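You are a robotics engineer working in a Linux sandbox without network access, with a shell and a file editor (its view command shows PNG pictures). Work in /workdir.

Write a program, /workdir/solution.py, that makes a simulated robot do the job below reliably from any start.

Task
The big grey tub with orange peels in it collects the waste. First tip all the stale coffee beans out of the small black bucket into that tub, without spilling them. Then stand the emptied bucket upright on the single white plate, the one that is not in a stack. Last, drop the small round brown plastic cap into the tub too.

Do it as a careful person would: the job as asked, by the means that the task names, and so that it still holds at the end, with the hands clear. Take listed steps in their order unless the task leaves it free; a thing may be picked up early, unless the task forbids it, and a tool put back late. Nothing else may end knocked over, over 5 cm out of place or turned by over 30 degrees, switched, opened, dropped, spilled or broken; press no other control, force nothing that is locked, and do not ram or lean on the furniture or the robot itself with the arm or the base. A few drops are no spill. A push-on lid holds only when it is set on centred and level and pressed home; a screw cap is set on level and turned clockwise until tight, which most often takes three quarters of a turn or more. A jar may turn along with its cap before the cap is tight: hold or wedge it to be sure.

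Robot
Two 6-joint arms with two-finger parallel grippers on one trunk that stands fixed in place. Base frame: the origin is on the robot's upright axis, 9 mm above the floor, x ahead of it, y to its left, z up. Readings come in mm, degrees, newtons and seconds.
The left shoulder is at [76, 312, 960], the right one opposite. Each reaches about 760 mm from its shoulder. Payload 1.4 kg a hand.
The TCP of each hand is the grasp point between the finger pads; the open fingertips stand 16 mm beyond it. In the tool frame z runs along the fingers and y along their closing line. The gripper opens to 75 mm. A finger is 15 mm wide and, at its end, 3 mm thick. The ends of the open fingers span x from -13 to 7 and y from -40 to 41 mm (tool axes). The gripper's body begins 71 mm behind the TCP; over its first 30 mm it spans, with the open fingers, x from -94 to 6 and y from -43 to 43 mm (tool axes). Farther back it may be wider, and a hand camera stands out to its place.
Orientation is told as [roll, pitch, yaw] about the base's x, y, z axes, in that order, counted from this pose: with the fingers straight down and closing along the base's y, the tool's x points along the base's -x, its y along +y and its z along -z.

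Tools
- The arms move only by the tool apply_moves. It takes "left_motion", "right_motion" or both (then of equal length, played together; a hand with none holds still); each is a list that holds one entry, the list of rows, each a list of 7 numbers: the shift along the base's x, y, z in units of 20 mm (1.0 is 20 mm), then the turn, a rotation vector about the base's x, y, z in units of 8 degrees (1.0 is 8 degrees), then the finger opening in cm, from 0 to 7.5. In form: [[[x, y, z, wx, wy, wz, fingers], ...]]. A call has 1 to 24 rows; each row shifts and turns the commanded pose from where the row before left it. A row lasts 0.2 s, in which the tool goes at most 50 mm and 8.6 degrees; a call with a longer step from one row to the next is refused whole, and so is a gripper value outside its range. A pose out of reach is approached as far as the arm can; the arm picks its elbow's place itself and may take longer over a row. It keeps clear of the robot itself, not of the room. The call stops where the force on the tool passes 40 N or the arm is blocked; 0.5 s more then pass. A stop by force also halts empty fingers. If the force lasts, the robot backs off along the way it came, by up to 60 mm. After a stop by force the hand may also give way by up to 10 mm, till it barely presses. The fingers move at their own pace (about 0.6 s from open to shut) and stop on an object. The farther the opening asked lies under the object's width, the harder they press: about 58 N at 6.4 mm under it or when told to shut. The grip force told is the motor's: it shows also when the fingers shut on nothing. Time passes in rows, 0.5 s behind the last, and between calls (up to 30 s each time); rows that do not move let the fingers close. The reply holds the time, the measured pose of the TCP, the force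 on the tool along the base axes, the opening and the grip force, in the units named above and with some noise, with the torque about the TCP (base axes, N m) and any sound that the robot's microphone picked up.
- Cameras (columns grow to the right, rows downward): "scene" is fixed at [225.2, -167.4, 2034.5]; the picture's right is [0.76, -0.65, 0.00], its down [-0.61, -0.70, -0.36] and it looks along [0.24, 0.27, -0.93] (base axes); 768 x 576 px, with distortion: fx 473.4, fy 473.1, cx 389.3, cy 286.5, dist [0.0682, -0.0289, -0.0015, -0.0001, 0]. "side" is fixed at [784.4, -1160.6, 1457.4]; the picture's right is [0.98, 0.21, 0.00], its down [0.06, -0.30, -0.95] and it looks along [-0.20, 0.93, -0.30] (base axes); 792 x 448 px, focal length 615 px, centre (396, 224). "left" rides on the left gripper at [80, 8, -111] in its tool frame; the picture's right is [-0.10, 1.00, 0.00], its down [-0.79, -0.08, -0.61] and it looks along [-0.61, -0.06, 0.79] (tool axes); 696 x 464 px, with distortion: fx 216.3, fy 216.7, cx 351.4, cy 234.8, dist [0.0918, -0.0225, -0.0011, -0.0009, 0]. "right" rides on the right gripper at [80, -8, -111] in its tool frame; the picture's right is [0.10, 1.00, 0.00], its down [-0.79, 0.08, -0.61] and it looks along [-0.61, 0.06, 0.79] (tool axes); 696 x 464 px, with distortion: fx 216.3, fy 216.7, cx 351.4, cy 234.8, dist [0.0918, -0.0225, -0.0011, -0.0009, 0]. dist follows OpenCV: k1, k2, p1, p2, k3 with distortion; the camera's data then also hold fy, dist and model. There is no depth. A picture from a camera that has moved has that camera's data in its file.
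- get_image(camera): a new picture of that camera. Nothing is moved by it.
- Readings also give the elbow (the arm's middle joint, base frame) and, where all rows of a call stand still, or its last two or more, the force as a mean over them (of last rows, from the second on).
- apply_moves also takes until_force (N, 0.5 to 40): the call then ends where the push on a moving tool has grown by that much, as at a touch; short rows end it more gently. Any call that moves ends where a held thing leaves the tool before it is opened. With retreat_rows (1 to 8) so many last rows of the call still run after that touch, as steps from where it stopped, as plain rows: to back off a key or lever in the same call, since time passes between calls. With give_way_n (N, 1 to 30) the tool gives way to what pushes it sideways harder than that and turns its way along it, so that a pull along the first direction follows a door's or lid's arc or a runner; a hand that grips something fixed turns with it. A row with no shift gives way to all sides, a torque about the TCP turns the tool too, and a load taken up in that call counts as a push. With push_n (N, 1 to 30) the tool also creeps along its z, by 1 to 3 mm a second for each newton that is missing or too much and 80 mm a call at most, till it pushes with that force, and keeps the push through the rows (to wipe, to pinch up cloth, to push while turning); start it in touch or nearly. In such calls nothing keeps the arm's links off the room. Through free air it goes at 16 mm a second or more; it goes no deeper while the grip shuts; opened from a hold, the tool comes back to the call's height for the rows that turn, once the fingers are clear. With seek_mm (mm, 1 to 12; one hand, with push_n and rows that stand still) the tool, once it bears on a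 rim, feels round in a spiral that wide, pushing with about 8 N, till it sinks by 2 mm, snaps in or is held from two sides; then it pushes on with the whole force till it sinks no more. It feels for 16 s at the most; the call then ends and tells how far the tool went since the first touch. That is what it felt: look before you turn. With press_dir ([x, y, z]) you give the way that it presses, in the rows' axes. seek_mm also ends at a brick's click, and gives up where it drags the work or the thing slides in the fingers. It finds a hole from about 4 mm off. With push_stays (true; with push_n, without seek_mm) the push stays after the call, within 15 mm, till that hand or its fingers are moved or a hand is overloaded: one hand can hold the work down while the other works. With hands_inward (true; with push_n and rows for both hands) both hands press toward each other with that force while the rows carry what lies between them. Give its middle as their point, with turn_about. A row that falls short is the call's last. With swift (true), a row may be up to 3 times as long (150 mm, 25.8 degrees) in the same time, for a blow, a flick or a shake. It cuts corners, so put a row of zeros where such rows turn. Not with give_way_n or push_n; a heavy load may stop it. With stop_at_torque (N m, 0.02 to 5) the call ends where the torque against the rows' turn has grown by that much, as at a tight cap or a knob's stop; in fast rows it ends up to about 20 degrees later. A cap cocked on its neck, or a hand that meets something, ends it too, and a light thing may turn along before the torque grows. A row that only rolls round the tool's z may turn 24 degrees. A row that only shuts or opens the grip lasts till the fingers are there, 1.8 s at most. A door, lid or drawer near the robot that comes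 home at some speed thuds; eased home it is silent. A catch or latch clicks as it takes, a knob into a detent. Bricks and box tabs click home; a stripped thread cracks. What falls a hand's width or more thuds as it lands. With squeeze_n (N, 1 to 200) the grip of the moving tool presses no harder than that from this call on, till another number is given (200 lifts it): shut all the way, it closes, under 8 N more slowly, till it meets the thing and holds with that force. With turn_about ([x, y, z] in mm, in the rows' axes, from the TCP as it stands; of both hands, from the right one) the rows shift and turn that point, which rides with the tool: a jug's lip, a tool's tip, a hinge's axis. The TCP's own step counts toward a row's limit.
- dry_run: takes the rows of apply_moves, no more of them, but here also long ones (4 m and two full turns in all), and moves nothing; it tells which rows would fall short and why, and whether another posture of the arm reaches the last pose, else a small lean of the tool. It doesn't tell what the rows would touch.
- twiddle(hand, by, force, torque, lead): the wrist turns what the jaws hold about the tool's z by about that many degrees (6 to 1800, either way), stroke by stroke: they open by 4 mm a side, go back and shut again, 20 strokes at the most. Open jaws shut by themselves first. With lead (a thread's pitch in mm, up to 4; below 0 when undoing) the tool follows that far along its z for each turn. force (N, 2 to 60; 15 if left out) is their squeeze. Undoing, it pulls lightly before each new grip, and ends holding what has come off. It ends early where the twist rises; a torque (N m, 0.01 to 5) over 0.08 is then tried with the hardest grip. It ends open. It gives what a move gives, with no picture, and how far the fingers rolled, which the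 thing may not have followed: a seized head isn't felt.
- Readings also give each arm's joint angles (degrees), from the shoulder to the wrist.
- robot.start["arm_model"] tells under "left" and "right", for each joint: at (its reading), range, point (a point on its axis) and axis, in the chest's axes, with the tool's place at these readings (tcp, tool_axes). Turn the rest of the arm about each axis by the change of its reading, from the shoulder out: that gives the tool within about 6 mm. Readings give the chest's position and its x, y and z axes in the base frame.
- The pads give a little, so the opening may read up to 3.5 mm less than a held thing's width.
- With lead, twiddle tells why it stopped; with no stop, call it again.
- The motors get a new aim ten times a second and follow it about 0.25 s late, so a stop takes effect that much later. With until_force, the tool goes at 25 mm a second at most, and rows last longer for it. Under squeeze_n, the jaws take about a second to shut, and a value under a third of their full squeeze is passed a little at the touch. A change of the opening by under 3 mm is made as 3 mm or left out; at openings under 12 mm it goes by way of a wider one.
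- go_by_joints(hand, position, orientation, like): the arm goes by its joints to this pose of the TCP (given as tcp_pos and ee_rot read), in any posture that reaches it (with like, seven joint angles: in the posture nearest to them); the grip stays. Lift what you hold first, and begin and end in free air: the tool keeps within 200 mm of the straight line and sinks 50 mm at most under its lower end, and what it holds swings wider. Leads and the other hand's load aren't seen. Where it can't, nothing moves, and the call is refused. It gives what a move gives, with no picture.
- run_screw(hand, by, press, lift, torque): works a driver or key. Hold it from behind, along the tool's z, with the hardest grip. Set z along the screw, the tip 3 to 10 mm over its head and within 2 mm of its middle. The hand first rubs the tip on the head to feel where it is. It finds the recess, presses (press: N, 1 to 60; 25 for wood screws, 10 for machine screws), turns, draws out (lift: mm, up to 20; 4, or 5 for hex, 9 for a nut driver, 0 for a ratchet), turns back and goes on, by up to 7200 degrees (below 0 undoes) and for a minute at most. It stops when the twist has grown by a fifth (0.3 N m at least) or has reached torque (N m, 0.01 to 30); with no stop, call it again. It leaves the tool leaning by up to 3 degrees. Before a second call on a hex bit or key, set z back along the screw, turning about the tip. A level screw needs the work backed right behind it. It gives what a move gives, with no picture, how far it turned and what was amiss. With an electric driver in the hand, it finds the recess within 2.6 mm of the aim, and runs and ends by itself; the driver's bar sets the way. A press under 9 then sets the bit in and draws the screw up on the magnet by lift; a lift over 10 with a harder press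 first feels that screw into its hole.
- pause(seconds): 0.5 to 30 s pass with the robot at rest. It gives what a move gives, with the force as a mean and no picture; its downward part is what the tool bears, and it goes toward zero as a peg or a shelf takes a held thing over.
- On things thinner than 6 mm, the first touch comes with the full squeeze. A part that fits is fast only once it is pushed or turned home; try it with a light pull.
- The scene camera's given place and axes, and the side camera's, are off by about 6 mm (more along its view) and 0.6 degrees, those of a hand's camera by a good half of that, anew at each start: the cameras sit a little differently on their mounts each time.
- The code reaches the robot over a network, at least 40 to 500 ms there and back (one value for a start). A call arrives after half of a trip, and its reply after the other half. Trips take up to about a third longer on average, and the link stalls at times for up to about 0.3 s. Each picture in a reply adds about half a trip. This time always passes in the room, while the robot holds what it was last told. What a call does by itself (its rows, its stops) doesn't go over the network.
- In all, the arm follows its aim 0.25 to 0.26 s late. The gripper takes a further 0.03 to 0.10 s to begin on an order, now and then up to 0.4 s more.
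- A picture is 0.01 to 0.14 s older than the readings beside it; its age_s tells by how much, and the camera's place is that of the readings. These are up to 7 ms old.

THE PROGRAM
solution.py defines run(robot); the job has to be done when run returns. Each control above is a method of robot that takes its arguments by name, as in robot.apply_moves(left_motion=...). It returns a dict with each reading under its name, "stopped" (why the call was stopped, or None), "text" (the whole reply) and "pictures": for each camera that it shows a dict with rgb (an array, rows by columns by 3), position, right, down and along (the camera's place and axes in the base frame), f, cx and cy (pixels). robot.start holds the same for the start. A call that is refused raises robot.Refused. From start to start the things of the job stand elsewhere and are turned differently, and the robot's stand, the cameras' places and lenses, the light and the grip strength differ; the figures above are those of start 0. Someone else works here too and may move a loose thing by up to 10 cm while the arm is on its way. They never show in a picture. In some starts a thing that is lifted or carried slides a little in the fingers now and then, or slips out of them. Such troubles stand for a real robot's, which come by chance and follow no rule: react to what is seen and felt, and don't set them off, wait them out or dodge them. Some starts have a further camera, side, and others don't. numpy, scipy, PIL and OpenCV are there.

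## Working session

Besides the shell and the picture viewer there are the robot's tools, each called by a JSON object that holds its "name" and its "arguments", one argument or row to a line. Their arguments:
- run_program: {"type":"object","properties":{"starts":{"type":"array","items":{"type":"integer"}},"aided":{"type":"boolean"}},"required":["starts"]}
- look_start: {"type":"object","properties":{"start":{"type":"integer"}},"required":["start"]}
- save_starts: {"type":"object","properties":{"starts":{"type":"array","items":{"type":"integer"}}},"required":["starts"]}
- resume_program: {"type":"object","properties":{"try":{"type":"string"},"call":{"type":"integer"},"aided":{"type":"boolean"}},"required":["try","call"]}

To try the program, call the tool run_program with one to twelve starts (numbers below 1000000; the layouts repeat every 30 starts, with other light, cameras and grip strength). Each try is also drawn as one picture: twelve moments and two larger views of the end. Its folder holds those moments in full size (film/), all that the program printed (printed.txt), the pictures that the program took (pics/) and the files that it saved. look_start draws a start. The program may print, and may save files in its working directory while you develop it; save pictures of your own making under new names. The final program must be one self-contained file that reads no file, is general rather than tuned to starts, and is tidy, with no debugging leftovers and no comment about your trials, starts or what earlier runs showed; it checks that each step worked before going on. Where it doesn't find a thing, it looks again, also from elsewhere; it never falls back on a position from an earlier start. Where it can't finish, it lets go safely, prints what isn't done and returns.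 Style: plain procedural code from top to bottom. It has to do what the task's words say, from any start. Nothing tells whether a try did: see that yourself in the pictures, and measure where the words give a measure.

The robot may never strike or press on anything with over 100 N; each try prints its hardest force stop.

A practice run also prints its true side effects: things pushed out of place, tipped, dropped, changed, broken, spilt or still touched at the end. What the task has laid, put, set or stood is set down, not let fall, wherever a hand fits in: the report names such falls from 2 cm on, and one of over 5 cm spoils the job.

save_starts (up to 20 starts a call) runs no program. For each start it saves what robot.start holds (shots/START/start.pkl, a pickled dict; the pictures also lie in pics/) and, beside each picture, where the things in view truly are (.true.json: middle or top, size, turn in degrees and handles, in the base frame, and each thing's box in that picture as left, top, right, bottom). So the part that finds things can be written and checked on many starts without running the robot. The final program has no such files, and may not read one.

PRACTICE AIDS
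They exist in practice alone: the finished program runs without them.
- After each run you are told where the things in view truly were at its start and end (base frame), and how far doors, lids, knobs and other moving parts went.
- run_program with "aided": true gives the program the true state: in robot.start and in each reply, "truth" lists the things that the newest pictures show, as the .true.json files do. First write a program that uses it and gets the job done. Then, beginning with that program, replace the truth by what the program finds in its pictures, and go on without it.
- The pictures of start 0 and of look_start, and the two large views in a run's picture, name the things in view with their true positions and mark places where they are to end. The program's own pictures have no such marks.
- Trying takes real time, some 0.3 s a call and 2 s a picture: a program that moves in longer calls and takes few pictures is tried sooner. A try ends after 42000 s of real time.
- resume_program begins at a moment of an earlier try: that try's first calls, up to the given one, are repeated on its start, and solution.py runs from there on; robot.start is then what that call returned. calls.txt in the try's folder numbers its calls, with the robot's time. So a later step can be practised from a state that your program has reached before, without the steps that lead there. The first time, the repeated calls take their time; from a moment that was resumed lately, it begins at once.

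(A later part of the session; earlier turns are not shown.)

```bash
cd /workdir && ls && wc -l src/*.py && cat src/a_head.py src/b_scene.py
```

```text
build.py
crop.py
dbg1.py
e1.py
e2.py
e3.py
e4.py
e5.py
e6.py
e7.py
ed.py
exp1.py
exp2.py
exp3.py
fits.py
kin0.py
lib0.py
mont.py
ortho.py
pics
runs
sheet.py
shots
solution.py
src
start0
summ.py
t_fit.py
t_in.py
t_plan.py
t_prof.py
t_scene.py
t_start.py
tab.py
util.py
v
   84 src/a_head.py
  160 src/b_scene.py
   80 src/c_hand.py
  201 src/d_plan.py
  197 src/e_move.py
  242 src/f_job.py
   40 src/z_dev.py
 1004 total
"""Tip the beans from the bucket into the tub, stand the bucket on the plate, drop the cap into the tub.

The left arm pours and fetches the cap; the right arm stands the bucket on the plate. The bucket is
wider than the gripper, so a hand pinches the wall of its collar. Lengths are in mm, angles in degrees.
"""
from itertools import product
from types import SimpleNamespace

import cv2
import numpy as np
from scipy.spatial.transform import Rotation

UP = np.array([0.0, 0.0, 1.0])
FINGERS_DOWN = np.diag([-1.0, 1.0, -1.0])
ARM_BASE = {"left": np.array([60.0, 300.0, 960.0]), "right": np.array([60.0, -300.0, 960.0])}
UPPER_ARM, FOREARM = 264.0, 252.3

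# The worktop's nominal height only seeds the search; each hand measures it with its own camera.
WORKTOP = 880.0
BUCKET_RADIUS, BUCKET_HEIGHT = 71.0, 118.0
TUB_HALF, TUB_HEIGHT = np.array([230.0, 180.0]), 160.0
PLATE_HALF, PLATE_HEIGHT, PLATE_FLOOR = np.array([98.0, 93.0]), 22.0, 8.0
CAP_RADIUS, CAP_HEIGHT = 19.5, 18.0

# Round things: each wall from (radius, height) to (radius, height), and the radii of the top's edges.
BUCKET = {"walls": (((71.0, -2.0), (70.6, -39.3)), ((58.5, -40.0), (44.0, -117.0))), "top": (70.2, 65.3)}
CAP = {"walls": (((18.8, -1.0), (18.8, -17.5)),), "top": (18.3,)}

OPEN_FOR_WALL, OPEN_FOR_CAP = 44.0, 68.0
# Headings of a hand at the bucket, counted from the arm's line to it, the best first.
SWINGS = (-15, -25, -5, -35, 5, -45, 15)
# Wrist pitch, yaw and roll that swing the bucket under the hand till its mouth faces down.
TIPPING = ((-10, 10, -30), (-15, 20, -60), (-10, 30, -88), (0, 38, -103), (18, 50, -104), (36, 60, -104))


class Trouble(Exception):
    """A step that cannot be carried out."""


# ---------------------------------------------------------------- geometry

def turn(axes, degrees):
    return Rotation.from_euler(axes, degrees, degrees=True).as_matrix()


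def spin(vector):
    return Rotation.from_rotvec(vector, degrees=True).as_matrix()


def unit(v):
    return v / (np.linalg.norm(v, axis=-1, keepdims=True) + 1e-9)


def apart(a, b):
    """Distance as seen from above."""
    return np.linalg.norm(np.asarray(a)[..., :2] - np.asarray(b)[..., :2], axis=-1)


def bearing(v):
    return np.degrees(np.arctan2(v[1], v[0]))


def tilt_of(axes):
    return np.degrees(np.arccos(np.clip(axes[2, 2], -1, 1)))


def ring(count):
    """Unit vectors round a level circle."""
    angle = np.arange(count) * 2 * np.pi / count
    return np.stack([np.cos(angle), np.sin(angle), np.zeros(count)], axis=1)


def project(picture, points):
    """Pixels at which a camera sees these points."""
    rel = np.asarray(points, float) - picture["position"]
    depth = np.maximum(rel @ picture["along"], 1.0)
    x, y = rel @ picture["right"] / depth, rel @ picture["down"] / depth
    k1, k2, p1, p2, _ = picture.get("dist", np.zeros(5))
    r2 = np.minimum(x * x + y * y, 4.0)
    gain = 1 + k1 * r2 + k2 * r2 * r2
    u = x * gain + 2 * p1 * x * y + p2 * (r2 + 2 * x * x)
    v = y * gain + 2 * p2 * x * y + p1 * (r2 + 2 * y * y)
    return np.stack([picture["cx"] + picture["f"] * u,
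                     picture["cy"] + picture.get("fy", picture["f"]) * v], axis=-1)


# ---------------------------------------------------------------- the scene camera

def top_view(picture, height, step):
    """The picture redrawn on a level plane: colours, the plane's points, and which of them are in view."""
    x, y = np.meshgrid(np.arange(200, 1050, step), np.arange(-700, 800, step), indexing="ij")
    points = np.stack([x, y, np.full(x.shape, height)], axis=-1)
    pixels = project(picture, points).astype(np.float32)
    rgb = cv2.remap(picture["rgb"].astype(np.float32), pixels, None, cv2.INTER_LINEAR,
                    borderMode=cv2.BORDER_REPLICATE)
    return rgb, points, in_view(picture, pixels)


def in_view(picture, pixels):
    rows, columns = picture["rgb"].shape[:2]
    return np.all((pixels > 2) & (pixels < [columns - 3, rows - 3]), axis=-1)


def lightness(rgb):
    return np.log(rgb.astype(np.float32).mean(axis=2) + 20)


def edge_field(image, blur, faint):
    """Direction in which the image rises, of length near 1 on any edge that is more than faint."""
    field = np.stack(np.gradient(cv2.GaussianBlur(image, (0, 0), blur)), axis=-1)
    return field / np.sqrt((field ** 2).sum(axis=-1, keepdims=True) + faint ** 2)


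def correlate(image, offsets, weights):
    """At each pixel, the weighted mean of the image over these offsets."""
    cells = np.round(offsets).astype(int)
    reach = np.abs(cells).max()
    kernel = np.zeros((2 * reach + 1, 2 * reach + 1), np.float32)
    np.add.at(kernel, tuple((cells + reach).T), weights / len(cells))
    return cv2.filter2D(image.astype(np.float32), -1, kernel, borderType=cv2.BORDER_CONSTANT)


def round_match(field, offsets):
    """How well each pixel is the middle of a round outline that is brighter outside than inside."""
    normals = unit(offsets)
    return sum(correlate(field[..., i], offsets, normals[:, i]) for i in range(2))


def disc_mean(image, radius):
    kernel = cv2.getStructuringElement(cv2.MORPH_ELLIPSE, (2 * int(radius) + 1,) * 2).astype(np.float32)
    return cv2.filter2D(image.astype(np.float32), -1, kernel / kernel.sum())


def peak(score, points, near=None):
    """The best score and its place, within the distance that a thing may have been moved from near."""
    if near is not None:
        score = score * (apart(points, near) < 135)
    cell = np.unravel_index(np.argmax(score), score.shape)
    return float(score[cell]), points[cell]


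def balanced(rgb):
    """Colours with the camera's cast taken out."""
    lit = rgb[(rgb.mean(axis=2) > 40) & (rgb.max(axis=2) < 240)].astype(np.float32)
    return rgb / np.median(lit / lit.mean(axis=1, keepdims=True), axis=0)


def warmth(rgb):
    """0 for grey, rising toward 1 for brown and orange."""
    red, _, blue = np.moveaxis(cv2.GaussianBlur(balanced(rgb), (0, 0), 0.8), 2, 0)
    return (red - blue) / (red + blue + 30)


def find_bucket(picture, floor, near=None):
    """Middle of the rim of the upright bucket that stands at this height."""
    rgb, points, seen = top_view(picture, floor + BUCKET_HEIGHT, 2.0)
    field = edge_field(lightness(rgb), 1.0, 0.04) * seen[..., None]
    circle = ring(180)[:, :2]
    outline = sum(round_match(field, circle * radius / 2.0) for radius in (BUCKET_RADIUS, BUCKET_RADIUS - 7)) / 2
    grey = rgb.mean(axis=2)
    inside, around = disc_mean(grey, 25), correlate(grey, circle * 48, np.ones(len(circle)))
    score, place = peak(outline * (inside < 0.7 * around), points, near)
    LOG.append(("bucket", score))  # DEV
    return place if score > 0.4 else None


def find_plate(picture, floor, near=None):
    """Middle of the white plate whose outline has its true size on the worktop, as no stack's top has."""
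    rgb, points, seen = top_view(picture, floor + PLATE_HEIGHT, 2.0)
    field = edge_field(lightness(rgb), 1.0, 0.05) * seen[..., None]
    oval = ring(240) * [*PLATE_HALF / 2.0, 0]
    outline = np.max([-round_match(field, (oval @ turn("z", yaw))[:, :2]) for yaw in range(0, 180, 20)], axis=0)
    score, place = peak(outline, points, near)
    LOG.append(("plate", score))  # DEV
    return place if score > 0.3 else None


def find_tub(picture, floor):
    """Middle of the rim and yaw of the bluish grey tub that has orange peel on its floor."""
    rgb, points, seen = top_view(picture, floor + 20, 3.0)
    orange = (warmth(rgb) > 0.5) & (rgb[..., 0] > 100) & seen
    peel = points[cv2.morphologyEx(orange.astype(np.uint8), cv2.MORPH_OPEN, np.ones((3, 3), np.uint8)) > 0]
    if len(peel) < 100:
        return None
    peel = peel[apart(peel, np.median(peel, axis=0)) < 190][:, :2]
    rgb, points, seen = top_view(picture, floor + TUB_HEIGHT, 3.0)
    shade = edge_field(lightness(rgb), 0.8, 0.04) * seen[..., None]
    tint = edge_field(np.minimum(warmth(rgb), 0.06), 0.8, 0.006) * seen[..., None]
    run_along = np.linspace(-0.9, 0.9, 100)
    best_score, best = 0.25, None
    for yaw in np.arange(-90, 90, 1.5):
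        axes = turn("z", yaw)[:2, :2].T
        low, high = np.percentile(peel @ axes.T, [4, 96], axis=0)
        middles = points[..., :2] @ axes.T
        holds_peel = np.all((middles > high - TUB_HALF + 75) & (middles < low + TUB_HALF - 75), axis=-1)
        if not holds_peel.any():
            continue
        outline = 0
        for i, sign in ((0, 1), (0, -1), (1, 1), (1, -1)):
            outward = sign * axes[i].astype(np.float32)
            side = outward * (TUB_HALF[i] - 1) + np.outer(run_along, axes[1 - i]) * TUB_HALF[1 - i]
            brighter, warmer = shade @ outward, tint @ outward
            evidence = np.maximum(np.maximum(brighter, -0.8 * brighter), warmer) ** 3
            # The far side counts less, since a shelf's edge may hide it and pass for it.
            outline = outline + correlate(evidence, side / 3.0, np.full(100, 0.25 - 0.17 * outward[0]))
        score, place = peak(cv2.GaussianBlur(outline, (0, 0), 1.0) * holds_peel, points)
        if score > best_score:
            best_score, best = score, {"rim": place, "yaw": yaw}
    LOG.append(("tub", best_score))  # DEV
    return best


def tub_gap(tub, points):
    """How far points lie outside the tub's rim as seen from above; negative inside it."""
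    beyond = np.abs((points - tub["rim"]) @ turn("z", tub["yaw"]))[..., :2] - TUB_HALF
    return np.linalg.norm(np.maximum(beyond, 0), axis=-1) + np.minimum(beyond.max(axis=-1), 0)


def find_cap(picture, floor, tub):
    """Middle of the small brown spot outside the tub."""
    rgb, points, seen = top_view(picture, floor + 0.7 * CAP_HEIGHT, 2.0)
    sight = picture["position"] - points
    warm = warmth(rgb) * seen * (tub_gap(tub, points + sight * (TUB_HEIGHT - 13) / sight[..., 2:]) > 0)
    around = correlate(np.abs(warm), ring(60)[:, :2] * (CAP_RADIUS + 10) / 2.0, np.ones(60))
    score, place = peak(disc_mean(warm, CAP_RADIUS / 2.0) - 1.5 * around, points)
    LOG.append(("cap", score))  # DEV
    LOG.append(("cap2", peak((disc_mean(warm, CAP_RADIUS / 2.0) - 1.5 * around) * (apart(points, place) > 50), points)[0]))  # DEV
    return place if score > 0.1 else None


def speckled_area(picture, tub):
    """Square millimetres of the tub's floor that are covered by small dark specks."""
    rgb, points, seen = top_view(picture, WORKTOP + 5, 2.0)
    specks = cv2.morphologyEx(cv2.GaussianBlur(lightness(rgb), (0, 0), 0.8), cv2.MORPH_BLACKHAT, np.ones((15, 15)))
    peel = cv2.dilate(((warmth(rgb) > 0.4) & (rgb[..., 0] > 100)).astype(np.uint8), np.ones((9, 9), np.uint8))
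    return 4.0 * np.sum((specks > 0.2) & (peel == 0) & (tub_gap(tub, points) < -75) & seen)


def find_glasses(picture, floor):
    """Points at which there is green glass."""
    rgb, points, seen = top_view(picture, floor + 70, 4.0)
    red, green, blue = np.moveaxis(cv2.GaussianBlur(balanced(rgb), (0, 0), 1.5), 2, 0)
    tinted = ((green - red) / (green + red + 30) > 0.03) & (green > blue) & seen
    return points[cv2.morphologyEx(tinted.astype(np.uint8), cv2.MORPH_OPEN, np.ones((4, 4), np.uint8)) > 0]
```

```bash
cd /workdir && cat src/e_move.py src/f_job.py
```

```text
# ---------------------------------------------------------------- moving

def pose_of(job, hand):
    return np.array(job.reading[hand + "_tcp_pos"]), turn("xyz", job.reading[hand + "_ee_rot"]) @ FINGERS_DOWN


def width_of(job, hand):
    return job.reading[hand + "_gripper_width"]


def send(job, hand, steps, **options):
    """Play steps of shift and turn, up to the first that is out of reach; a call that is stopped is a trouble."""
    rows = [[*map(float, step[:3] / 20), *map(float, step[3:] / 8), job.opening[hand] / 10] for step in steps]
    for first in range(0, len(rows), 24):
        job.reading = job.robot.apply_moves(**{hand + "_motion": [rows[first:first + 24]]}, **options)
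        dev_reply(job, hand)  # DEV
        if job.reading["stopped"]:
            raise Trouble(job.reading["stopped"])
        if "out of reach" in job.reading["text"]:
            break


def move(job, hand, poses, pace=28.0, turn_pace=6.5):
    """Go through poses. Steps count from the measured pose, so the arm's present sag is made up for."""
    steps = []
    for (tcp, axes), (next_tcp, next_axes) in zip([pose_of(job, hand)] + poses, poses):
        shift, rotation = next_tcp - tcp, Rotation.from_matrix(next_axes @ axes.T).as_rotvec(degrees=True)
        count = int(max(np.linalg.norm(shift) / pace, np.linalg.norm(rotation) / turn_pace)) + 1
        steps += [np.append(shift, rotation) / count] * count
    send(job, hand, steps)
    dev_err(job, hand, poses[-1])  # DEV
    if np.linalg.norm(pose_of(job, hand)[0] - poses[-1][0]) > 60:
        raise Trouble(f"the {hand} hand fell short of its aim")


def settle(job, hand, pose, within=3.0, pace=12.0, rounds=5):
    """Go to a pose and work off what the soft joints leave."""
    for _ in range(rounds):
        move(job, hand, [pose], pace, 4)
        if np.linalg.norm(pose_of(job, hand)[0] - pose[0]) < within:
            break


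def set_fingers(job, hand, opening, **options):
    job.opening[hand] = opening
    send(job, hand, [np.zeros(6)], **options)
    print("  fingers", hand, opening, width_of(job, hand), job.reading[hand + "_grip_force"], pose_of(job, hand)[0])  # DEV


def nudge(job, hand, shifts):
    send(job, hand, [np.append(shift, np.zeros(3)) for shift in shifts])


def shake(job, hand):
    nudge(job, hand, np.outer([20, -20, 20, -20, 20, -20, 0, 0, 0], UP))


def ease_down(job, hand, pose):
    """Lower the hand to a pose in small steps; the joints would overshoot on a long one."""
    for _ in range(10):
        miss = pose[0] - pose_of(job, hand)[0]
        print("   ease", -miss)  # DEV
        if miss[2] > -2:
            break
        nudge(job, hand, [np.clip(0.6 * miss, -4, 4)])


def touch_down(job, hand, pose):
    """Lower the hand in small steps till it bears on something at about this pose, then take the pressure off."""
    move(job, hand, [raised(pose, 0, 24)], 8, 3)
    move(job, hand, [raised(pose, 0, 10)], 4, 3)
    stalls = 0
    for _ in range(18):
        before = pose_of(job, hand)[0]
        nudge(job, hand, [np.append((pose[0] - before)[:2] / 2, -4)])
        above = pose_of(job, hand)[0][2] - pose[0][2]
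        stalls = stalls + 1 if before[2] - pose[0][2] - above < 1.5 else 0
        print("   down", stalls, pose_of(job, hand)[0] - pose[0], job.reading[hand + "_wrist_force"], dev_truth(job.reading, "table bin"))  # DEV
        # Well above the expected height, a short stall is only the joints' friction.
        if stalls >= (2 if above < 7 else 5):
            break
    nudge(job, hand, [4 * stalls * UP])


def swing_to(job, hand, azimuth):
    """Poses that draw the arm in and swing it round to an azimuth."""
    now = posture(hand, *pose_of(job, hand))[0]
    return [perch(hand, a) for a in np.linspace(now, azimuth, 2 + int(abs(azimuth - now) / 25))]


def reach_out(job, hand, pose):
    move(job, hand, swing_to(job, hand, posture(hand, *pose)[0]) + [pose])


def park(job, hand):
    """Take a hand up and out of the scene camera's view of the work."""
    tcp, axes = pose_of(job, hand)
    azimuth = 50 if hand == "left" else -50
    if np.linalg.norm(tcp - perch(hand, azimuth)[0]) < 30:
        return
    stretch = max(apart(tcp, ARM_BASE[hand]) - 245, 0)
    rise = WORKTOP + job.shift[hand][2] + TUB_HEIGHT + np.interp(stretch, (100, 200), (-20, 70)) - tcp[2]
    if rise > 25:
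        inward = unit((ARM_BASE[hand] - tcp) * [1, 1, 0])
        move(job, hand, [(tcp + rise * UP + min(stretch, 0.6 * rise) * inward, axes)], 20)
    move(job, hand, swing_to(job, hand, azimuth))


# ---------------------------------------------------------------- looking

def take_picture(job, camera):
    return dev_picture(job, camera)  # DEV
    return job.robot.get_image(camera=camera)["pictures"][camera]


def note_things(job, picture, names):
    """Note where a picture shows the named things; returns the names of those that it does not show."""
    finders = {"tub": lambda: find_tub(picture, WORKTOP), "bucket": lambda: find_bucket(picture, WORKTOP),
               "plate": lambda: find_plate(picture, WORKTOP, job.plate),
               "cap": lambda: job.tub and find_cap(picture, WORKTOP, job.tub)}
    missing = []
    for name in names:
        found = finders[name]()
        dev_found(job, name, found)  # DEV
        if found is None:
            missing.append(name)
        else:
            setattr(job, name, found)
    return missing


def survey(job, needed, others=()):
    """Find things afresh from above, and needed ones that are hidden there with the other cameras.

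    Returns the picture from above and those of the other things that it does not show.
    """
    picture = take_picture(job, "scene")
    job.glasses = find_glasses(picture, WORKTOP)
    missing = note_things(job, picture, needed)
    for camera in ("scene", "side", "right", "left"):
        if missing and camera in job.robot.start["pictures"]:
            if camera in ARM_BASE:
                reach_out(job, camera, lookout(camera))
            missing = note_things(job, take_picture(job, camera), missing)
            if camera in ARM_BASE:
                park(job, camera)
    if missing:
        raise Trouble(f"the {missing[0]} is not to be seen")
    return picture, note_things(job, picture, others)


def sight_bucket(job, hand, rim, axes, spread, tilt_spread):
    """The bucket's rim and axes as a hand's camera shows them, in the terms of that hand's readings."""
    picture = take_picture(job, hand)
    tcp, tool = pose_of(job, hand)
    usable = clear_of_gripper(picture, tcp, tool, width_of(job, hand))
    field = edge_field(lightness(picture["rgb"]), 1.2, 0.02)
    # A held bucket may lie partly outside the picture, but its wall has to pass between the fingers.
    held = job.load[hand] == "bucket"
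    best_match, best = 0.22 if held else 0.42, None
    for widen in (1, 1.6, 2.5):
        found, found_axes, match = fit_outline(picture, field, usable, BUCKET, rim, axes,
                                               spread * widen, tilt_spread * widen)
        dev_fit(job, hand, picture, "bucket", rim, axes, spread, tilt_spread, found, found_axes, match)  # DEV
        grip = (tcp - found) @ found_axes
        if match > best_match and (not held or 55 < apart(grip, UP) < 82 and abs(grip[2] + 10) < 35):
            best_match, best = match + 0.03, (found, found_axes)
        if best_match > 0.55:
            break
    if best is None:
        raise Trouble(f"the {hand} hand does not see the bucket where it should be")
    return best


def sight_hold(job, hand):
    """Note the held bucket's rim and axes in the tool's frame; returns how far the fingertips reach below the rim."""
    if width_of(job, hand) < 1.5:
        raise Trouble("the bucket has left the fingers")
    tcp, axes = pose_of(job, hand)
    rim, bucket_axes = sight_bucket(job, hand, tcp + axes @ job.hold[0], axes @ job.hold[1], 8, 5)
    job.hold = (rim - tcp) @ axes, axes.T @ bucket_axes
    dev_hold(job, hand, job.hold)  # DEV
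    return (job.hold[0] - [6, 0, 16]) @ job.hold[1][:, 2]


def sight_cap(job, hand, top, spread):
    """The middle of the cap's top as a hand's camera shows it, in the terms of that hand's readings."""
    picture = take_picture(job, hand)
    usable = clear_of_gripper(picture, *pose_of(job, hand), width_of(job, hand))
    field = edge_field(-np.minimum(warmth(picture["rgb"]), 0.3), 1.0, 0.03)
    found, found_axes, match = fit_outline(picture, field, usable, CAP, top, np.eye(3), spread, 3)
    dev_fit(job, hand, picture, "cap", top, np.eye(3), spread, 3, found, found_axes, match)  # DEV
    if match < 0.2:
        raise Trouble(f"the {hand} hand does not see the cap where it should be")
    return found


# ---------------------------------------------------------------- handling the bucket

def check_hold(job, hand):
    if sight_hold(job, hand) < 12:
        raise Trouble("the bucket has slid to the fingertips")


def pick_bucket(job, hand):
    """Pinch the bucket's wall and lift it a little."""
    plan = plan_wall_grip(job, hand, job.bucket)
    if plan is None:
        raise Trouble(f"the {hand} hand does not get at the bucket")
    print("plan", hand, plan)  # DEV
    rim, axes = job.bucket + job.shift[hand], np.eye(3)
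    job.opening[hand] = OPEN_FOR_WALL
    reach_out(job, hand, raised(wall_grip(rim, *plan), 80, 125))
    for spread, back, up, within in ((22, 25, 60, 9), (10, 0, 22, 8), (6, 0, 15, 7)):
        expected = rim
        rim, axes = sight_bucket(job, hand, rim, axes, spread, 3.5)
        if apart(rim, expected) > 12 + 1.3 * spread:
            raise Trouble("the bucket is no longer where it was")
        settle(job, hand, raised(wall_grip(rim, *plan), back, up), within, 15)
    ease_down(job, hand, wall_grip(rim, *plan))
    # The standing bucket shows how this hand's readings are shifted and tilted against the scene.
    job.shift[hand], job.plumb = rim - job.bucket, axes[:, 2] @ turn("z", plan[0])
    set_fingers(job, hand, 0, squeeze_n=200)
    if not 1.5 < width_of(job, hand) < 16:
        raise Trouble("the fingers do not shut cleanly on the bucket's wall")
    tcp, tool = pose_of(job, hand)
    job.load[hand], job.hold = "bucket", ((rim - tcp) @ tool, tool.T @ axes)
    settle(job, hand, carried(hand, (tcp, tool), job.hold, rim[2] - BUCKET_HEIGHT + 25), 10, 8)
    check_hold(job, hand)


def standing_pose(job, hand, place):
    pose = plan_standing(job, hand, place)
    if pose is None:
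        raise Trouble(f"the {hand} hand does not reach the bucket's place")
    return pose


def hover(job, hand, place):
    """Carry the bucket at its present height to above a place, then down to just over it."""
    pose = standing_pose(job, hand, place)
    low = place[2] + job.shift[hand][2] - BUCKET_HEIGHT + 40
    high = max(bucket_points(pose_of(job, hand), job.hold)[:, 2].min(), low + 10)
    way = [carried(hand, pose, job.hold, height) for height in np.arange(high, low, -60)]
    move(job, hand, [carried(hand, pose_of(job, hand), job.hold, high)] + way, 18, 4)
    settle(job, hand, carried(hand, pose, job.hold, low), 6)


def stand_bucket(job, hand, place):
    """Set the hovering bucket down, let go and draw back. The soft arm slides it a little forward as it bears."""
    touch_down(job, hand, raised(standing_pose(job, hand, place), 3, 0))
    set_fingers(job, hand, 34)
    job.load[hand], job.bucket = None, place
    pose = pose_of(job, hand)
    move(job, hand, [raised(pose, 22, 60), raised(pose, 85, 135)], 15)


def set_aside(job, hand, taker):
    """Stand the held bucket on the worktop, within reach of the hand that takes it next."""
    place = free_place(job, hand, taker)
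    hover(job, hand, place)
    stand_bucket(job, hand, place)


def fetch_bucket(job, hand):
    """Pick up the bucket; where it stands too far off for a deep pinch, the other hand first brings it nearer."""
    other = "right" if hand == "left" else "left"
    lean, other_lean = ((plan_wall_grip(job, h, job.bucket) or (0, 90))[1] for h in (hand, other))
    if lean > 64 and other_lean < lean - 5:
        pick_bucket(job, other)
        set_aside(job, other, hand)
        park(job, other)
        survey(job, ["bucket"], ["plate", "cap"])
    pick_bucket(job, hand)


# ---------------------------------------------------------------- handling the cap

def check_cap_held(job, hand):
    if not 12 < width_of(job, hand) < 46:
        raise Trouble("the cap is not in the fingers")


def pick_cap(job):
    """Grip the cap gently and lift it above the tub's rim; returns the hand that has it."""
    hand, heading, lean = plan_cap_grip(job)
    print("cap plan", hand, heading, lean)  # DEV
    top = np.append(job.cap[:2], WORKTOP + CAP_HEIGHT) + job.shift[hand]
    job.opening[hand] = OPEN_FOR_CAP
    job.cap_way = cap_way(top, heading, lean)
    reach_out(job, hand, job.cap_way[0])
    for spread, back, up in ((12, 20, 55), (6, 0, 30)):
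        settle(job, hand, raised(job.cap_way[2], back, up), 6, 20)
        top = sight_cap(job, hand, top, spread)
        job.cap_way = cap_way(top, heading, lean)
    touch_down(job, hand, job.cap_way[2])
    set_fingers(job, hand, 0, squeeze_n=20)
    check_cap_held(job, hand)
    job.load[hand] = "cap"
    for pose in job.cap_way[1::-1]:
        move(job, hand, [pose], 20)
        check_cap_held(job, hand)
    return hand


def release_cap(job, hand):
    """Open the fingers, and shake them till they shut on nothing: the light cap can cling to a pad."""
    for _ in range(4):
        if width_of(job, hand) < 1.5:
            break
        set_fingers(job, hand, OPEN_FOR_CAP)
        shake(job, hand)
        job.reading = job.robot.pause(seconds=3)
        dev_reply(job, hand)  # DEV
        set_fingers(job, hand, 0)
    else:
        raise Trouble("the cap does not leave the fingers")
    set_fingers(job, hand, OPEN_FOR_WALL)
    job.load[hand], job.cap_dropped = None, over_tub(job, hand, 0)


def over_tub(job, hand, margin):
    return tub_gap(job.tub, pose_of(job, hand)[0] - job.shift[hand]) < -margin


# ---------------------------------------------------------------- the job

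def tip_beans(job):
    fetch_bucket(job, "left")
    height = job.tub["rim"][2] + job.shift["left"][2] + 40
    start = pose_of(job, "left")
    move(job, "left", [carried("left", start, job.hold, h) for h in (height - 110, height - 55, height)], 20, 4)
    check_hold(job, "left")
    note_things(job, take_picture(job, "scene"), ["tub"])
    move(job, "left", plan_tipping(job)[:1], 20, 4)
    check_hold(job, "left")
    poses = plan_tipping(job)
    for pose in poses[1:]:
        move(job, "left", [pose], 10, 2.5)
    shake(job, "left")
    job.tipped = tilt_of(pose_of(job, "left")[1] @ job.hold[1]) > 120
    print("tilt", tilt_of(pose_of(job, "left")[1] @ job.hold[1]))  # DEV
    move(job, "left", [raised(pose, 0, 10) for pose in poses[-2:0:-1]], 20, 5)
    settle(job, "left", poses[0], 10, 20)
    sight_hold(job, "left")
    note_things(job, take_picture(job, "scene"), ["plate", "cap"])
    set_aside(job, "left", "right")


def bucket_to_plate(job):
    fetch_bucket(job, "right")
    place = np.append(job.plate[:2], WORKTOP + PLATE_FLOOR + BUCKET_HEIGHT)
    for _ in range(3):
        hover(job, "right", place)
        sight_hold(job, "right")
        picture = take_picture(job, "scene")
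        note_things(job, picture, ["plate"])
        tcp, axes = pose_of(job, "right")
        rim = tcp + axes @ job.hold[0] - job.shift["right"]
        seen = find_bucket(picture, rim[2] - BUCKET_HEIGHT, rim)
        print("hover rim", rim, seen, LOG[-1])  # DEV
        if seen is not None and apart(seen, rim) < 45:
            job.shift["right"] += rim - seen
        place = np.append(job.plate[:2], place[2])
        if apart(place, rim) < 15:
            break
    stand_bucket(job, "right", place)


def drop_cap(job):
    hand = pick_cap(job)
    note_things(job, take_picture(job, "scene"), ["tub"])
    way = plan_drop(job, hand)
    if way is None:
        raise Trouble("the tub is out of reach for the cap")
    for pose in way:
        move(job, hand, [pose], 22)
    release_cap(job, hand)
    take_picture(job, hand)  # DEV
    move(job, hand, way[:1])


def clear_hands(job):
    """Put down what is held, open both hands and take them out of the way."""
    for hand in ARM_BASE:
        holding = width_of(job, hand) > 1.5
        if job.load[hand] == "bucket" and holding:
            set_aside(job, hand, hand)
        if job.load[hand] == "cap":
            if holding and not over_tub(job, hand, 50):
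                move(job, hand, job.cap_way, 15)
            release_cap(job, hand)
        job.load[hand] = None
        if job.opening[hand] < 30:
            set_fingers(job, hand, np.clip(width_of(job, hand) + 25, OPEN_FOR_WALL, 75))
        park(job, hand)


def steps_done(job):
    """How many of the three steps hold, as seen with the hands out of the way."""
    picture, unseen = survey(job, ["tub", "bucket", "plate"] + ["cap"] * (job.cap is None), ["cap"])
    specks = speckled_area(picture, job.tub)
    print("specks", specks)  # DEV
    if job.bare_tub is None:
        job.bare_tub = specks
    job.beans_seen |= job.tipped and specks > job.bare_tub + 1000
    if not job.beans_seen:
        return 0
    on_plate = find_bucket(picture, WORKTOP + PLATE_FLOOR, job.plate)
    print("onplate", on_plate, job.plate)  # DEV
    if on_plate is None or apart(on_plate, job.plate) > (35 if job.cap_dropped else 18):
        return 1
    if not job.cap_dropped and unseen:
        survey(job, ["cap"])
    return 3 if job.cap_dropped and unseen else 2


def run(robot):
    job = SimpleNamespace(
        robot=robot, reading=robot.start, opening=dict.fromkeys(ARM_BASE, OPEN_FOR_WALL), load=dict.fromkeys(ARM_BASE),
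        shift={hand: np.zeros(3) for hand in ARM_BASE}, hold=None, plumb=UP, cap_way=None,
        tub=None, bucket=None, plate=None, cap=None, glasses=None,
        bare_tub=None, tipped=False, beans_seen=False, cap_dropped=False)
    steps = (tip_beans, bucket_to_plate, drop_cap)
    open_points = ("the beans are not in the tub", "the bucket is not on the plate", "the cap is not in the tub")
    done, tries = 0, [0, 0, 0]
    for _ in range(20):
        try:
            clear_hands(job)
            done = steps_done(job)
            if done == len(steps) or tries[done] == 5:
                break
            tries[done] += 1
            steps[done](job)
        except Trouble as trouble:
            print("Setback:", trouble)
    print("Not done: " + "; ".join(open_points[done:]) if done < len(steps) else "Done.")
```

```bash
cd /workdir && cat src/c_hand.py src/d_plan.py src/z_dev.py summ.py build.py
```

```text
# ---------------------------------------------------------------- the hand cameras

def outline(shape, eye):
    """Points on the visible edges of a round thing, with each edge's direction and its way outward.

    The thing's origin is the middle of its top; eye is the camera's place in the thing's axes.
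    """
    radial = ring(72)
    tangent = np.cross(UP, radial)
    edges = []
    for index, ((r_top, z_top), (r_foot, z_foot)) in enumerate(shape["walls"]):
        r_eye = r_top + (eye[2] - z_top) * (r_top - r_foot) / (z_top - z_foot)
        facing = radial @ eye > r_eye
        circles = [(r_foot, z_foot, facing)]
        if index == 0:
            circles += [(r, 0.0, (facing & (r == shape["top"][0])) | (eye[2] > 8)) for r in shape["top"]]
        edges += [np.stack([radial * r + z * UP, tangent, radial], axis=1)[shown] for r, z, shown in circles]
        for side in (-1, 1):
            out = turn("z", bearing(eye) + side * np.degrees(np.arccos(min(r_eye / np.hypot(*eye[:2]), 1))))[:, 0]
            top, foot = out * r_top + z_top * UP, out * r_foot + z_foot * UP
            edges.append([[point, unit(top - foot), out] for point in np.linspace(top, foot, 14)[1:-1]])
    edges = np.concatenate(edges)
    points, (r_brim, z_brim) = edges[:, 0], shape["walls"][0][1]
    share = (z_brim - points[:, 2]) / (eye[2] - points[:, 2] + 1e-9)
    under_brim = (points[:, 2] < z_brim) & (eye[2] > z_brim)
    return edges[~(under_brim & (apart(points + share[:, None] * (eye - points), UP) < r_brim))]


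def clear_of_gripper(picture, tcp, axes, opening):
    """Mask of the pixels in a hand's picture that show neither its fingers nor its body."""
    mask = np.zeros(picture["rgb"].shape[:2], np.uint8)
    mask[3:-3, 3:-3] = 1
    parts = [[(x, y, z) for x in (-94, 7) for y in (-45, 45) for z in (-58, -110)]]
    for side in (-1, 1):
        corners = ((7, -1, 17), (7, 5, 17), (-7, -1, 17), (8, -1, -62), (8, 26, -62), (8, 26, -48), (-90, -1, -55))
        parts.append([(x, side * (opening / 2 + y), z) for x, y, z in corners])
    for part in parts:
        pixels = project(picture, tcp + np.array(part) @ axes.T).astype(np.int32)
        cv2.fillConvexPoly(mask, cv2.convexHull(pixels), 0)
    return cv2.erode(mask, np.ones((5, 5), np.uint8)) > 0


def fit_outline(picture, field, usable, shape, top, axes, spread, tilt_spread):
    """Pose of a round thing whose edges best match the picture's, searched round a guess.

    Returns the middle of its top, its axes and the match from 0 to 1.
    """
    directions = ring(24)[:, :2].astype(np.float32)
    rising = np.moveaxis(field @ directions.T, 2, 0)
    evidence = np.maximum(rising, -0.9 * rising) ** 5 * usable
    last_pixel = np.array(usable.shape[::-1]) - 1
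    rng = np.random.default_rng(0)
    scale = np.array([spread] * 3 + [tilt_spread] * 2)
    poses = rng.normal(size=(6000, 5))
    for blur in (5.0, 3.0, 1.6, 0.8):
        size = 2 * int(blur) + 1
        maps = np.stack([cv2.GaussianBlur(cv2.dilate(cv2.GaussianBlur(e, (0, 0), 0.5 + blur / 4), np.ones((size, size))),
                                          (0, 0), blur) for e in evidence])
        for _ in range(5):
            tops = top + poses[:, :3] * spread
            turns = axes @ spin(np.pad(poses[:, 3:] * tilt_spread, ((0, 0), (0, 1))))
            middle, middle_axes = tops.mean(axis=0), turns.mean(axis=0)
            edges = outline(shape, (picture["position"] - middle) @ middle_axes)
            points, runs, outs = np.moveaxis(edges @ middle_axes.T, 1, 0)
            pixels = project(picture, middle + points)
            normal = (project(picture, middle + points + runs) - pixels)[:, ::-1] * [1, -1]
            normal *= np.sign(((project(picture, middle + points + outs) - pixels) * normal).sum(axis=1))[:, None]
            bins = np.argmax(normal[:, ::-1] @ directions.T, axis=1)
            pixels = project(picture, tops[:, None] + edges[:, 0] @ turns.transpose(0, 2, 1))
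            u, v = np.moveaxis(np.clip(np.round(pixels), 0, last_pixel).astype(int), 2, 0)
            shown = usable[v, u]
            match = (maps[bins, v, u] * shown).sum(axis=1) / np.maximum(shown.sum(axis=1), 0.7 * len(edges))
            order = np.argsort(0.002 * (poses ** 2).sum(axis=1) - match)[:60]
            best = poses[order]
            poses = np.vstack([best, rng.choice(best, 700) + rng.multivariate_normal(
                np.zeros(5), 0.3 * np.cov(best.T) + np.diag((0.15 * blur / scale) ** 2), 700)])
    LOG.append(("fit", match[order[0]], pixels[order[0]], shown[order[0]]))  # DEV
    return tops[order[:20]].mean(axis=0), turns[order[0]], match[order[0]]


# ---------------------------------------------------------------- planning
# A pose is the TCP's place and a matrix whose columns are the tool's axes.

def leaning(heading, lean):
    """Tool axes with the fingers raised by lean from straight down toward a heading."""
    return turn("z", heading) @ turn("y", -lean) @ FINGERS_DOWN


def wrist_axes(azimuth, pitch, yaw, roll):
    return leaning(azimuth, 90 + pitch) @ turn("x", -yaw) @ turn("z", roll)


def posture(hand, tcp, axes):
    """The arm's azimuth, the place of its first wrist joint, and whether the joints allow this pose."""
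    wrist = tcp - axes @ [44, 0, 166] - ARM_BASE[hand]
    azimuth = bearing(wrist)
    forward, sideways, upward = axes[:, 2] @ turn("z", azimuth)
    pitch, yaw = bearing([forward, upward]), np.degrees(np.arcsin(sideways))
    roll = bearing(axes[:, 0] @ wrist_axes(azimuth, pitch, yaw, 0))
    joint = np.array([np.hypot(*wrist[:2]) - 20, wrist[2]]) - 74 * unit(np.array([forward, upward]))
    span = np.linalg.norm(joint)
    corner = np.degrees(np.arccos(np.clip((FOREARM ** 2 + span ** 2 - UPPER_ARM ** 2) / (2 * FOREARM * span), -1, 1)))
    bend = bearing(joint) - corner - 13.8 - pitch
    allowed = 150 < span < 511 and abs(bend) < 80 and abs(yaw) < 75 and abs(roll) < 106
    return azimuth, ARM_BASE[hand] + turn("z", azimuth) @ [joint[0] + 20, 0, joint[1]], allowed


def reachable(hand, poses):
    """Whether the arm can take these poses, with the command raised to make up for its sag."""
    return all(posture(hand, tcp + 20 * UP, axes)[2] for tcp, axes in poses)


def hand_balls(hand, tcp, axes, opening):
    """Middles and radii of balls that cover the camera, the wrist and the fingers."""
    balls = [(80, 0, -111, 22), (35, 0, -111, 14), (-44, 0, -125, 33), (-44, 0, -166, 36)]
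    for side, (x, y, z, radius) in product((-1, 1), ((0, 1, 10, 5), (-10, 3, -20, 12), (-10, 8, -62, 17), (-78, 8, -65, 17))):
        balls.append((x, side * (opening / 2 + y), z, radius))
    balls = np.array(balls)
    return np.vstack([tcp + balls[:, :3] @ axes.T, posture(hand, tcp, axes)[1]]), np.append(balls[:, 3], 45)


def clearance(job, hand, poses, opening, bucket=None):
    """Least room that a hand on its way through these poses leaves to the tub, the glasses and a bucket."""
    stations = [hand_balls(hand, tcp, axes, opening) for tcp, axes in poses]
    middles = np.concatenate([np.linspace(a[0], b[0], 5) for a, b in zip(stations, stations[1:])]) - job.shift[hand]
    obstacles = [(tub_gap(job.tub, middles), TUB_HEIGHT), (glass_gap(job, middles), 90)]
    if bucket is not None:
        obstacles.append((apart(middles, bucket) - BUCKET_RADIUS, BUCKET_HEIGHT + 10))
    gaps = [np.maximum(gap, middles[..., 2] - WORKTOP - height) for gap, height in obstacles]
    return np.min(gaps - stations[0][1])


def glass_gap(job, points):
    return apart(points[..., None, :], job.glasses[::4]).min(axis=-1, initial=1000.0)


def perch(hand, azimuth):
    """A drawn-in pose above all that stands on the worktop."""
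    return ARM_BASE[hand] + turn("z", azimuth) @ [280, 0, 200], leaning(azimuth, 48)


def lookout(hand):
    """A high pose from which a hand's camera overlooks the worktop."""
    azimuth = -25 if hand == "left" else 25
    return ARM_BASE[hand] + turn("z", azimuth) @ [400, 0, 270], leaning(azimuth, 62)


def raised(pose, back, up):
    """The pose lifted and drawn back against its heading."""
    tcp, axes = pose
    return tcp + up * UP + back * unit(np.cross(UP, axes[:, 1])), axes


def wall_grip(rim, heading, lean):
    """Pose that pinches the collar's right side, short of the ledge inside it and with the palm off the rim."""
    sin, cos = np.sin(np.radians(lean)), np.cos(np.radians(lean))
    tip_depth = min(27.0, 71 * cos - 7)
    ahead = 0.5 * tip_depth * sin / cos - 13
    return rim + turn("z", heading) @ [ahead, -65, 6 * sin + 16 * cos - tip_depth], leaning(heading, lean)


def plan_wall_grip(job, hand, bucket):
    """Heading and least lean with which a hand gets at the bucket; None if there is none."""
    rim = bucket + job.shift[hand]
    leans = (54, 57, 60, 63, 66, 69, 72, 75) if hand == "left" else (45, 50, 54, 57, 60, 63, 66, 69, 72, 75)
    for room, lean, swing in product((22, 10, 0), leans, SWINGS):
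        heading = bearing(rim - ARM_BASE[hand]) + swing
        grip = wall_grip(rim, heading, lean)
        way = [raised(grip, 80, 125), raised(grip, 25, 50), raised(grip, 0, 15), grip]
        if reachable(hand, way) and clearance(job, hand, way, OPEN_FOR_WALL) > room:
            return heading, lean
    return None


def bucket_points(pose, hold):
    """Points on the rim, the collar's lower edge and the foot of the held bucket."""
    (tcp, axes), (rim, bucket_axes) = pose, hold
    own = np.vstack([ring(24) * radius + height * UP for wall in BUCKET["walls"] for radius, height in wall])
    return tcp + (rim + own @ bucket_axes.T) @ axes.T


def plan_standing(job, hand, place):
    """Pose in which the held bucket stands with its rim at this place, as upright as can be; None if there is none."""
    rim = place + job.shift[hand]
    sideways = [0, 1, 0]
    upright = Rotation.align_vectors([job.plumb, sideways], [job.hold[1][:, 2], sideways], [1000, 1])[0].as_matrix()
    for tilt, room, swing in product((0, 4, 8, 12, 18), (22, 8), SWINGS):
        stance = turn("z", bearing(rim - ARM_BASE[hand]) + swing) @ turn("y", -tilt)
        pose = rim + BUCKET_HEIGHT * (stance[:, 2] - UP) - stance @ upright @ job.hold[0], stance @ upright
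        way = [raised(pose, 80, 125), raised(pose, 25, 50), pose]
        if reachable(hand, way) and clearance(job, hand, way, OPEN_FOR_WALL) > room:
            return pose
    return None


def carried(hand, pose, hold, height):
    """The pose raised till the bucket's foot is at this height, tilted and drawn back as far as the reach asks."""
    tcp, axes = pose
    inward = unit((ARM_BASE[hand] - tcp) * [1, 1, 0])
    for give in range(0, 60, 3):
        tilted = spin(-min(give, 24) * unit(axes[:, 1] * [1, 1, 0])) @ axes
        rise = height - bucket_points((tcp, tilted), hold)[:, 2].min()
        pose = tcp + rise * UP + 3 * max(give - 24, 0) * inward, tilted
        if reachable(hand, [raised(pose, 0, 10)]):
            break
    return pose


def free_place(job, giver, taker):
    """A clear place on the worktop where one hand can stand the bucket, as near the next hand as need be."""
    shares = np.array([s for s in product(np.arange(0, 0.9, 0.04), repeat=2) if sum(s) <= 1])
    places = job.bucket + shares @ (np.array([job.plate, job.cap]) - job.bucket) * [1, 1, 0]
    clear = ((tub_gap(job.tub, places) > BUCKET_RADIUS + 30) & (glass_gap(job, places) > BUCKET_RADIUS + 35)
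             & (apart(places, job.plate) > 168) & (apart(places, job.cap) > 86))
    cost = np.maximum(apart(places, ARM_BASE[taker]), 600) + 0.2 * apart(places, job.bucket)
    for place in places[clear][np.argsort(cost[clear])]:
        pose = plan_standing(job, giver, place)
        if pose is not None and tilt_of(pose[1] @ job.hold[1]) < 9:
            return place
    return job.bucket


def tipping_pose(job, angles, beyond):
    """Pose with these wrist angles that keeps bucket and hand just above the rim, this far beyond the tub's middle."""
    rim = job.tub["rim"] + job.shift["left"]
    outward = unit((rim - ARM_BASE["left"]) * [1, 1, 0])
    azimuth = bearing(outward)
    for _ in range(12):
        axes = wrist_axes(azimuth, *angles)
        tcp = rim + beyond * outward - axes @ job.hold[0]
        azimuth = (azimuth + posture("left", tcp, axes)[0]) / 2
    middles, radii = hand_balls("left", tcp, axes, 30)
    lowest = min((middles[:, 2] - radii).min(), bucket_points((tcp, axes), job.hold)[:, 2].min() + 15)
    return tcp + (rim[2] + 30 - lowest) * UP, axes


def plan_tipping(job):
    """Poses of the left hand that empty the bucket. The beans fly toward the robot, so it aims beyond the middle."""
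    poses = []
    for angles, extra in zip(TIPPING, (30, 10, 0, 0, 0, 0)):
        options = (raised(tipping_pose(job, angles, beyond), 0, extra) for beyond in range(30, -181, -15))
        poses.append(next((pose for pose in options if reachable("left", [pose])), None))
        if poses[-1] is None:
            raise Trouble("the tub is out of reach for tipping")
    return poses


def cap_way(top, heading, lean):
    """Poses from high above the cap down to the grip round it."""
    grip = top + turn("z", heading) @ [-4, 0, 0], leaning(heading, lean)
    return [(raised(grip, 30, 215)[0], leaning(heading, lean + 18)), raised(grip, 20, 55), grip]


def plan_cap_grip(job):
    """Hand, heading and lean for picking up the cap."""
    for room, hand, lean, swing in product((22, 10, 0, -12), ARM_BASE, range(20, 51, 5), (0, 15, -15, 30, -30, 45, -45)):
        top = np.append(job.cap[:2], WORKTOP + CAP_HEIGHT) + job.shift[hand]
        heading = bearing(top - ARM_BASE[hand]) + swing
        way = cap_way(top, heading, lean)
        if reachable(hand, way) and clearance(job, hand, way, OPEN_FOR_CAP, job.bucket) > room and plan_drop(job, hand):
            return hand, heading, lean
    raise Trouble("no hand gets at the cap")


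def plan_drop(job, hand):
    """Poses from above the tub down to where the cap is let go, well inside the rim; None if there are none."""
    rim = job.tub["rim"] + job.shift[hand]
    outward = unit((rim - ARM_BASE[hand]) * [1, 1, 0])
    for inside, lean, short in product((130, 100, 70), range(25, 86, 10), range(0, 200, 15)):
        axes = leaning(bearing(outward), lean)
        tcp = rim - short * outward
        middles, radii = hand_balls(hand, tcp, axes, OPEN_FOR_CAP)
        floors = rim[2] + np.where(tub_gap(job.tub, middles - job.shift[hand]) + radii < -45, -40, 30)
        rise = (floors - middles[:, 2] + radii).max()
        above = tcp - 30 * outward + (max(rise, 30) + 55) * UP, leaning(bearing(outward), max(lean, 45))
        way = [above, (tcp + rise * UP, axes)]
        if tub_gap(job.tub, tcp - job.shift[hand]) < -inside and reachable(hand, way):
            return way
    return None


import pickle
LOG = []
SEEN = set()
COUNT = [0]
np.set_printoptions(precision=1, suppress=True, linewidth=200)
_print = print
_out = []
def print(*a):
    with open('log.txt', 'a') as f: _print(*a, file=f)
    if isinstance(a[0], str) and a[0][:1].isupper(): _print(*a)
def dev_truth(r, name):
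    t = [t for t in r.get('truth', []) if t['name'] == name]
    return (t[0]['centre'], t[0].get('tilt'), t[0].get('foot_top_z')) if t else ''
def dev_reply(job, hand):
    r = job.reading
    for k in r:
        if k not in job.robot.start and 'allow' not in k and 'mean' not in k and 'tcp' not in k and '_' not in k and 'chest' not in k and k != 'time': print('  !!', r['time'], k, r[k])
    if any(w in r['text'] for w in ('sound', 'heard', 'microphone')): print('  snd', r['time'], [l for l in r['text'].splitlines() if any(w in l for w in ('sound', 'heard', 'microphone'))])
def dev_err(job, hand, pose):
    q, Q = pose_of(job, hand); r = job.reading
    print('  mv', r['time'], hand, q, 'err', q - pose[0], Rotation.from_matrix(Q @ pose[1].T).as_rotvec(degrees=True), 'F', r[hand + '_wrist_force'], 'w', width_of(job, hand), np.round(r[hand + '_joint angles']).astype(int)[[0, 1, 3, 4, 5, 6]])
def dev_picture(job, camera):
    r = job.robot.get_image(camera=camera)
    job.last = r
    print('  pic', camera, dev_truth(r, 'table bin'), dev_truth(r, 'lid'))
    return r['pictures'][camera]
def dev_found(job, name, found):
    print('found', name, found, [(n, round(float(v), 2)) for n, v, *_ in LOG[-2:]])
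def dev_fit(job, hand, picture, name, top, axes, spread, tilt, found, found_axes, match):
    COUNT[0] += 1
    print('fit', COUNT[0], name, hand, found, 'moved', found - top, 'tilt', np.degrees(found_axes[:2, 2]), 'match %.2f' % match)
    im = (255 * (picture['rgb'][:, :, ::-1] / 255.) ** .65).astype(np.uint8).copy()
    for q, s in zip(*LOG[-1][2:]):
        if s: cv2.circle(im, tuple(q.round().astype(int)), 1, (0, 0, 255), -1)
    cv2.imwrite('fit%02d.jpg' % COUNT[0], im[::-1, ::-1])
    pickle.dump(dict(picture=picture, name=name, hand=hand, top=top, axes=axes, spread=spread, tilt=tilt, found=found, found_axes=found_axes, match=match, pose=pose_of(job, hand), width=width_of(job, hand)), open('fit%02d.pkl' % COUNT[0], 'wb'))
def dev_hold(job, hand, hold):
    print('hold', hand, hold[0], 'up', (hold[1][:, 2] * 100).round(), 'depth %.1f' % ((hold[0] - [6, 0, 16]) @ hold[1][:, 2]), 'w', width_of(job, hand))
import sys,glob,re
for d in sorted(glob.glob('runs/%s*'%sys.argv[1]),key=lambda x:(x[:8],int(x.split('start')[1]))):
    try: L=open(d+'/log.txt').read().replace('np.float64','')
    except FileNotFoundError: continue
    f=lambda p:re.findall(p,L,re.M)
    mn=lambda x:min(map(float,x)) if x else None
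    print(d[5:],'lean',[a[0]+b for a,b in f(r'^plan (\w+) .*, (\d+)\)')],'w',f(r'fingers \w+ 0 ([\d.]+)'),'depth',[int(float(x)) for x in f(r'depth ([-\d.]+)')],'specks',[int(float(x)) for x in f(r'^specks (.*)')],'capm',f(r'cap .*match (.*)'),'bm',mn(f(r'bucket .*match (.*)')),'pl',mn(f(r"found plate.*'plate', ([\d.]+)")),'oor',len(f('out of reach')),'t',f(r'mv ([\d.]+)')[-1])
import glob,sys
final=len(sys.argv)>1
s=''.join(open(f).read() for f in sorted(glob.glob('src/*.py')) if not(final and 'z_dev' in f))
if final: s=''.join(l for l in s.splitlines(True) if '# DEV' not in l)
open('solution.py','w').write(s)
```

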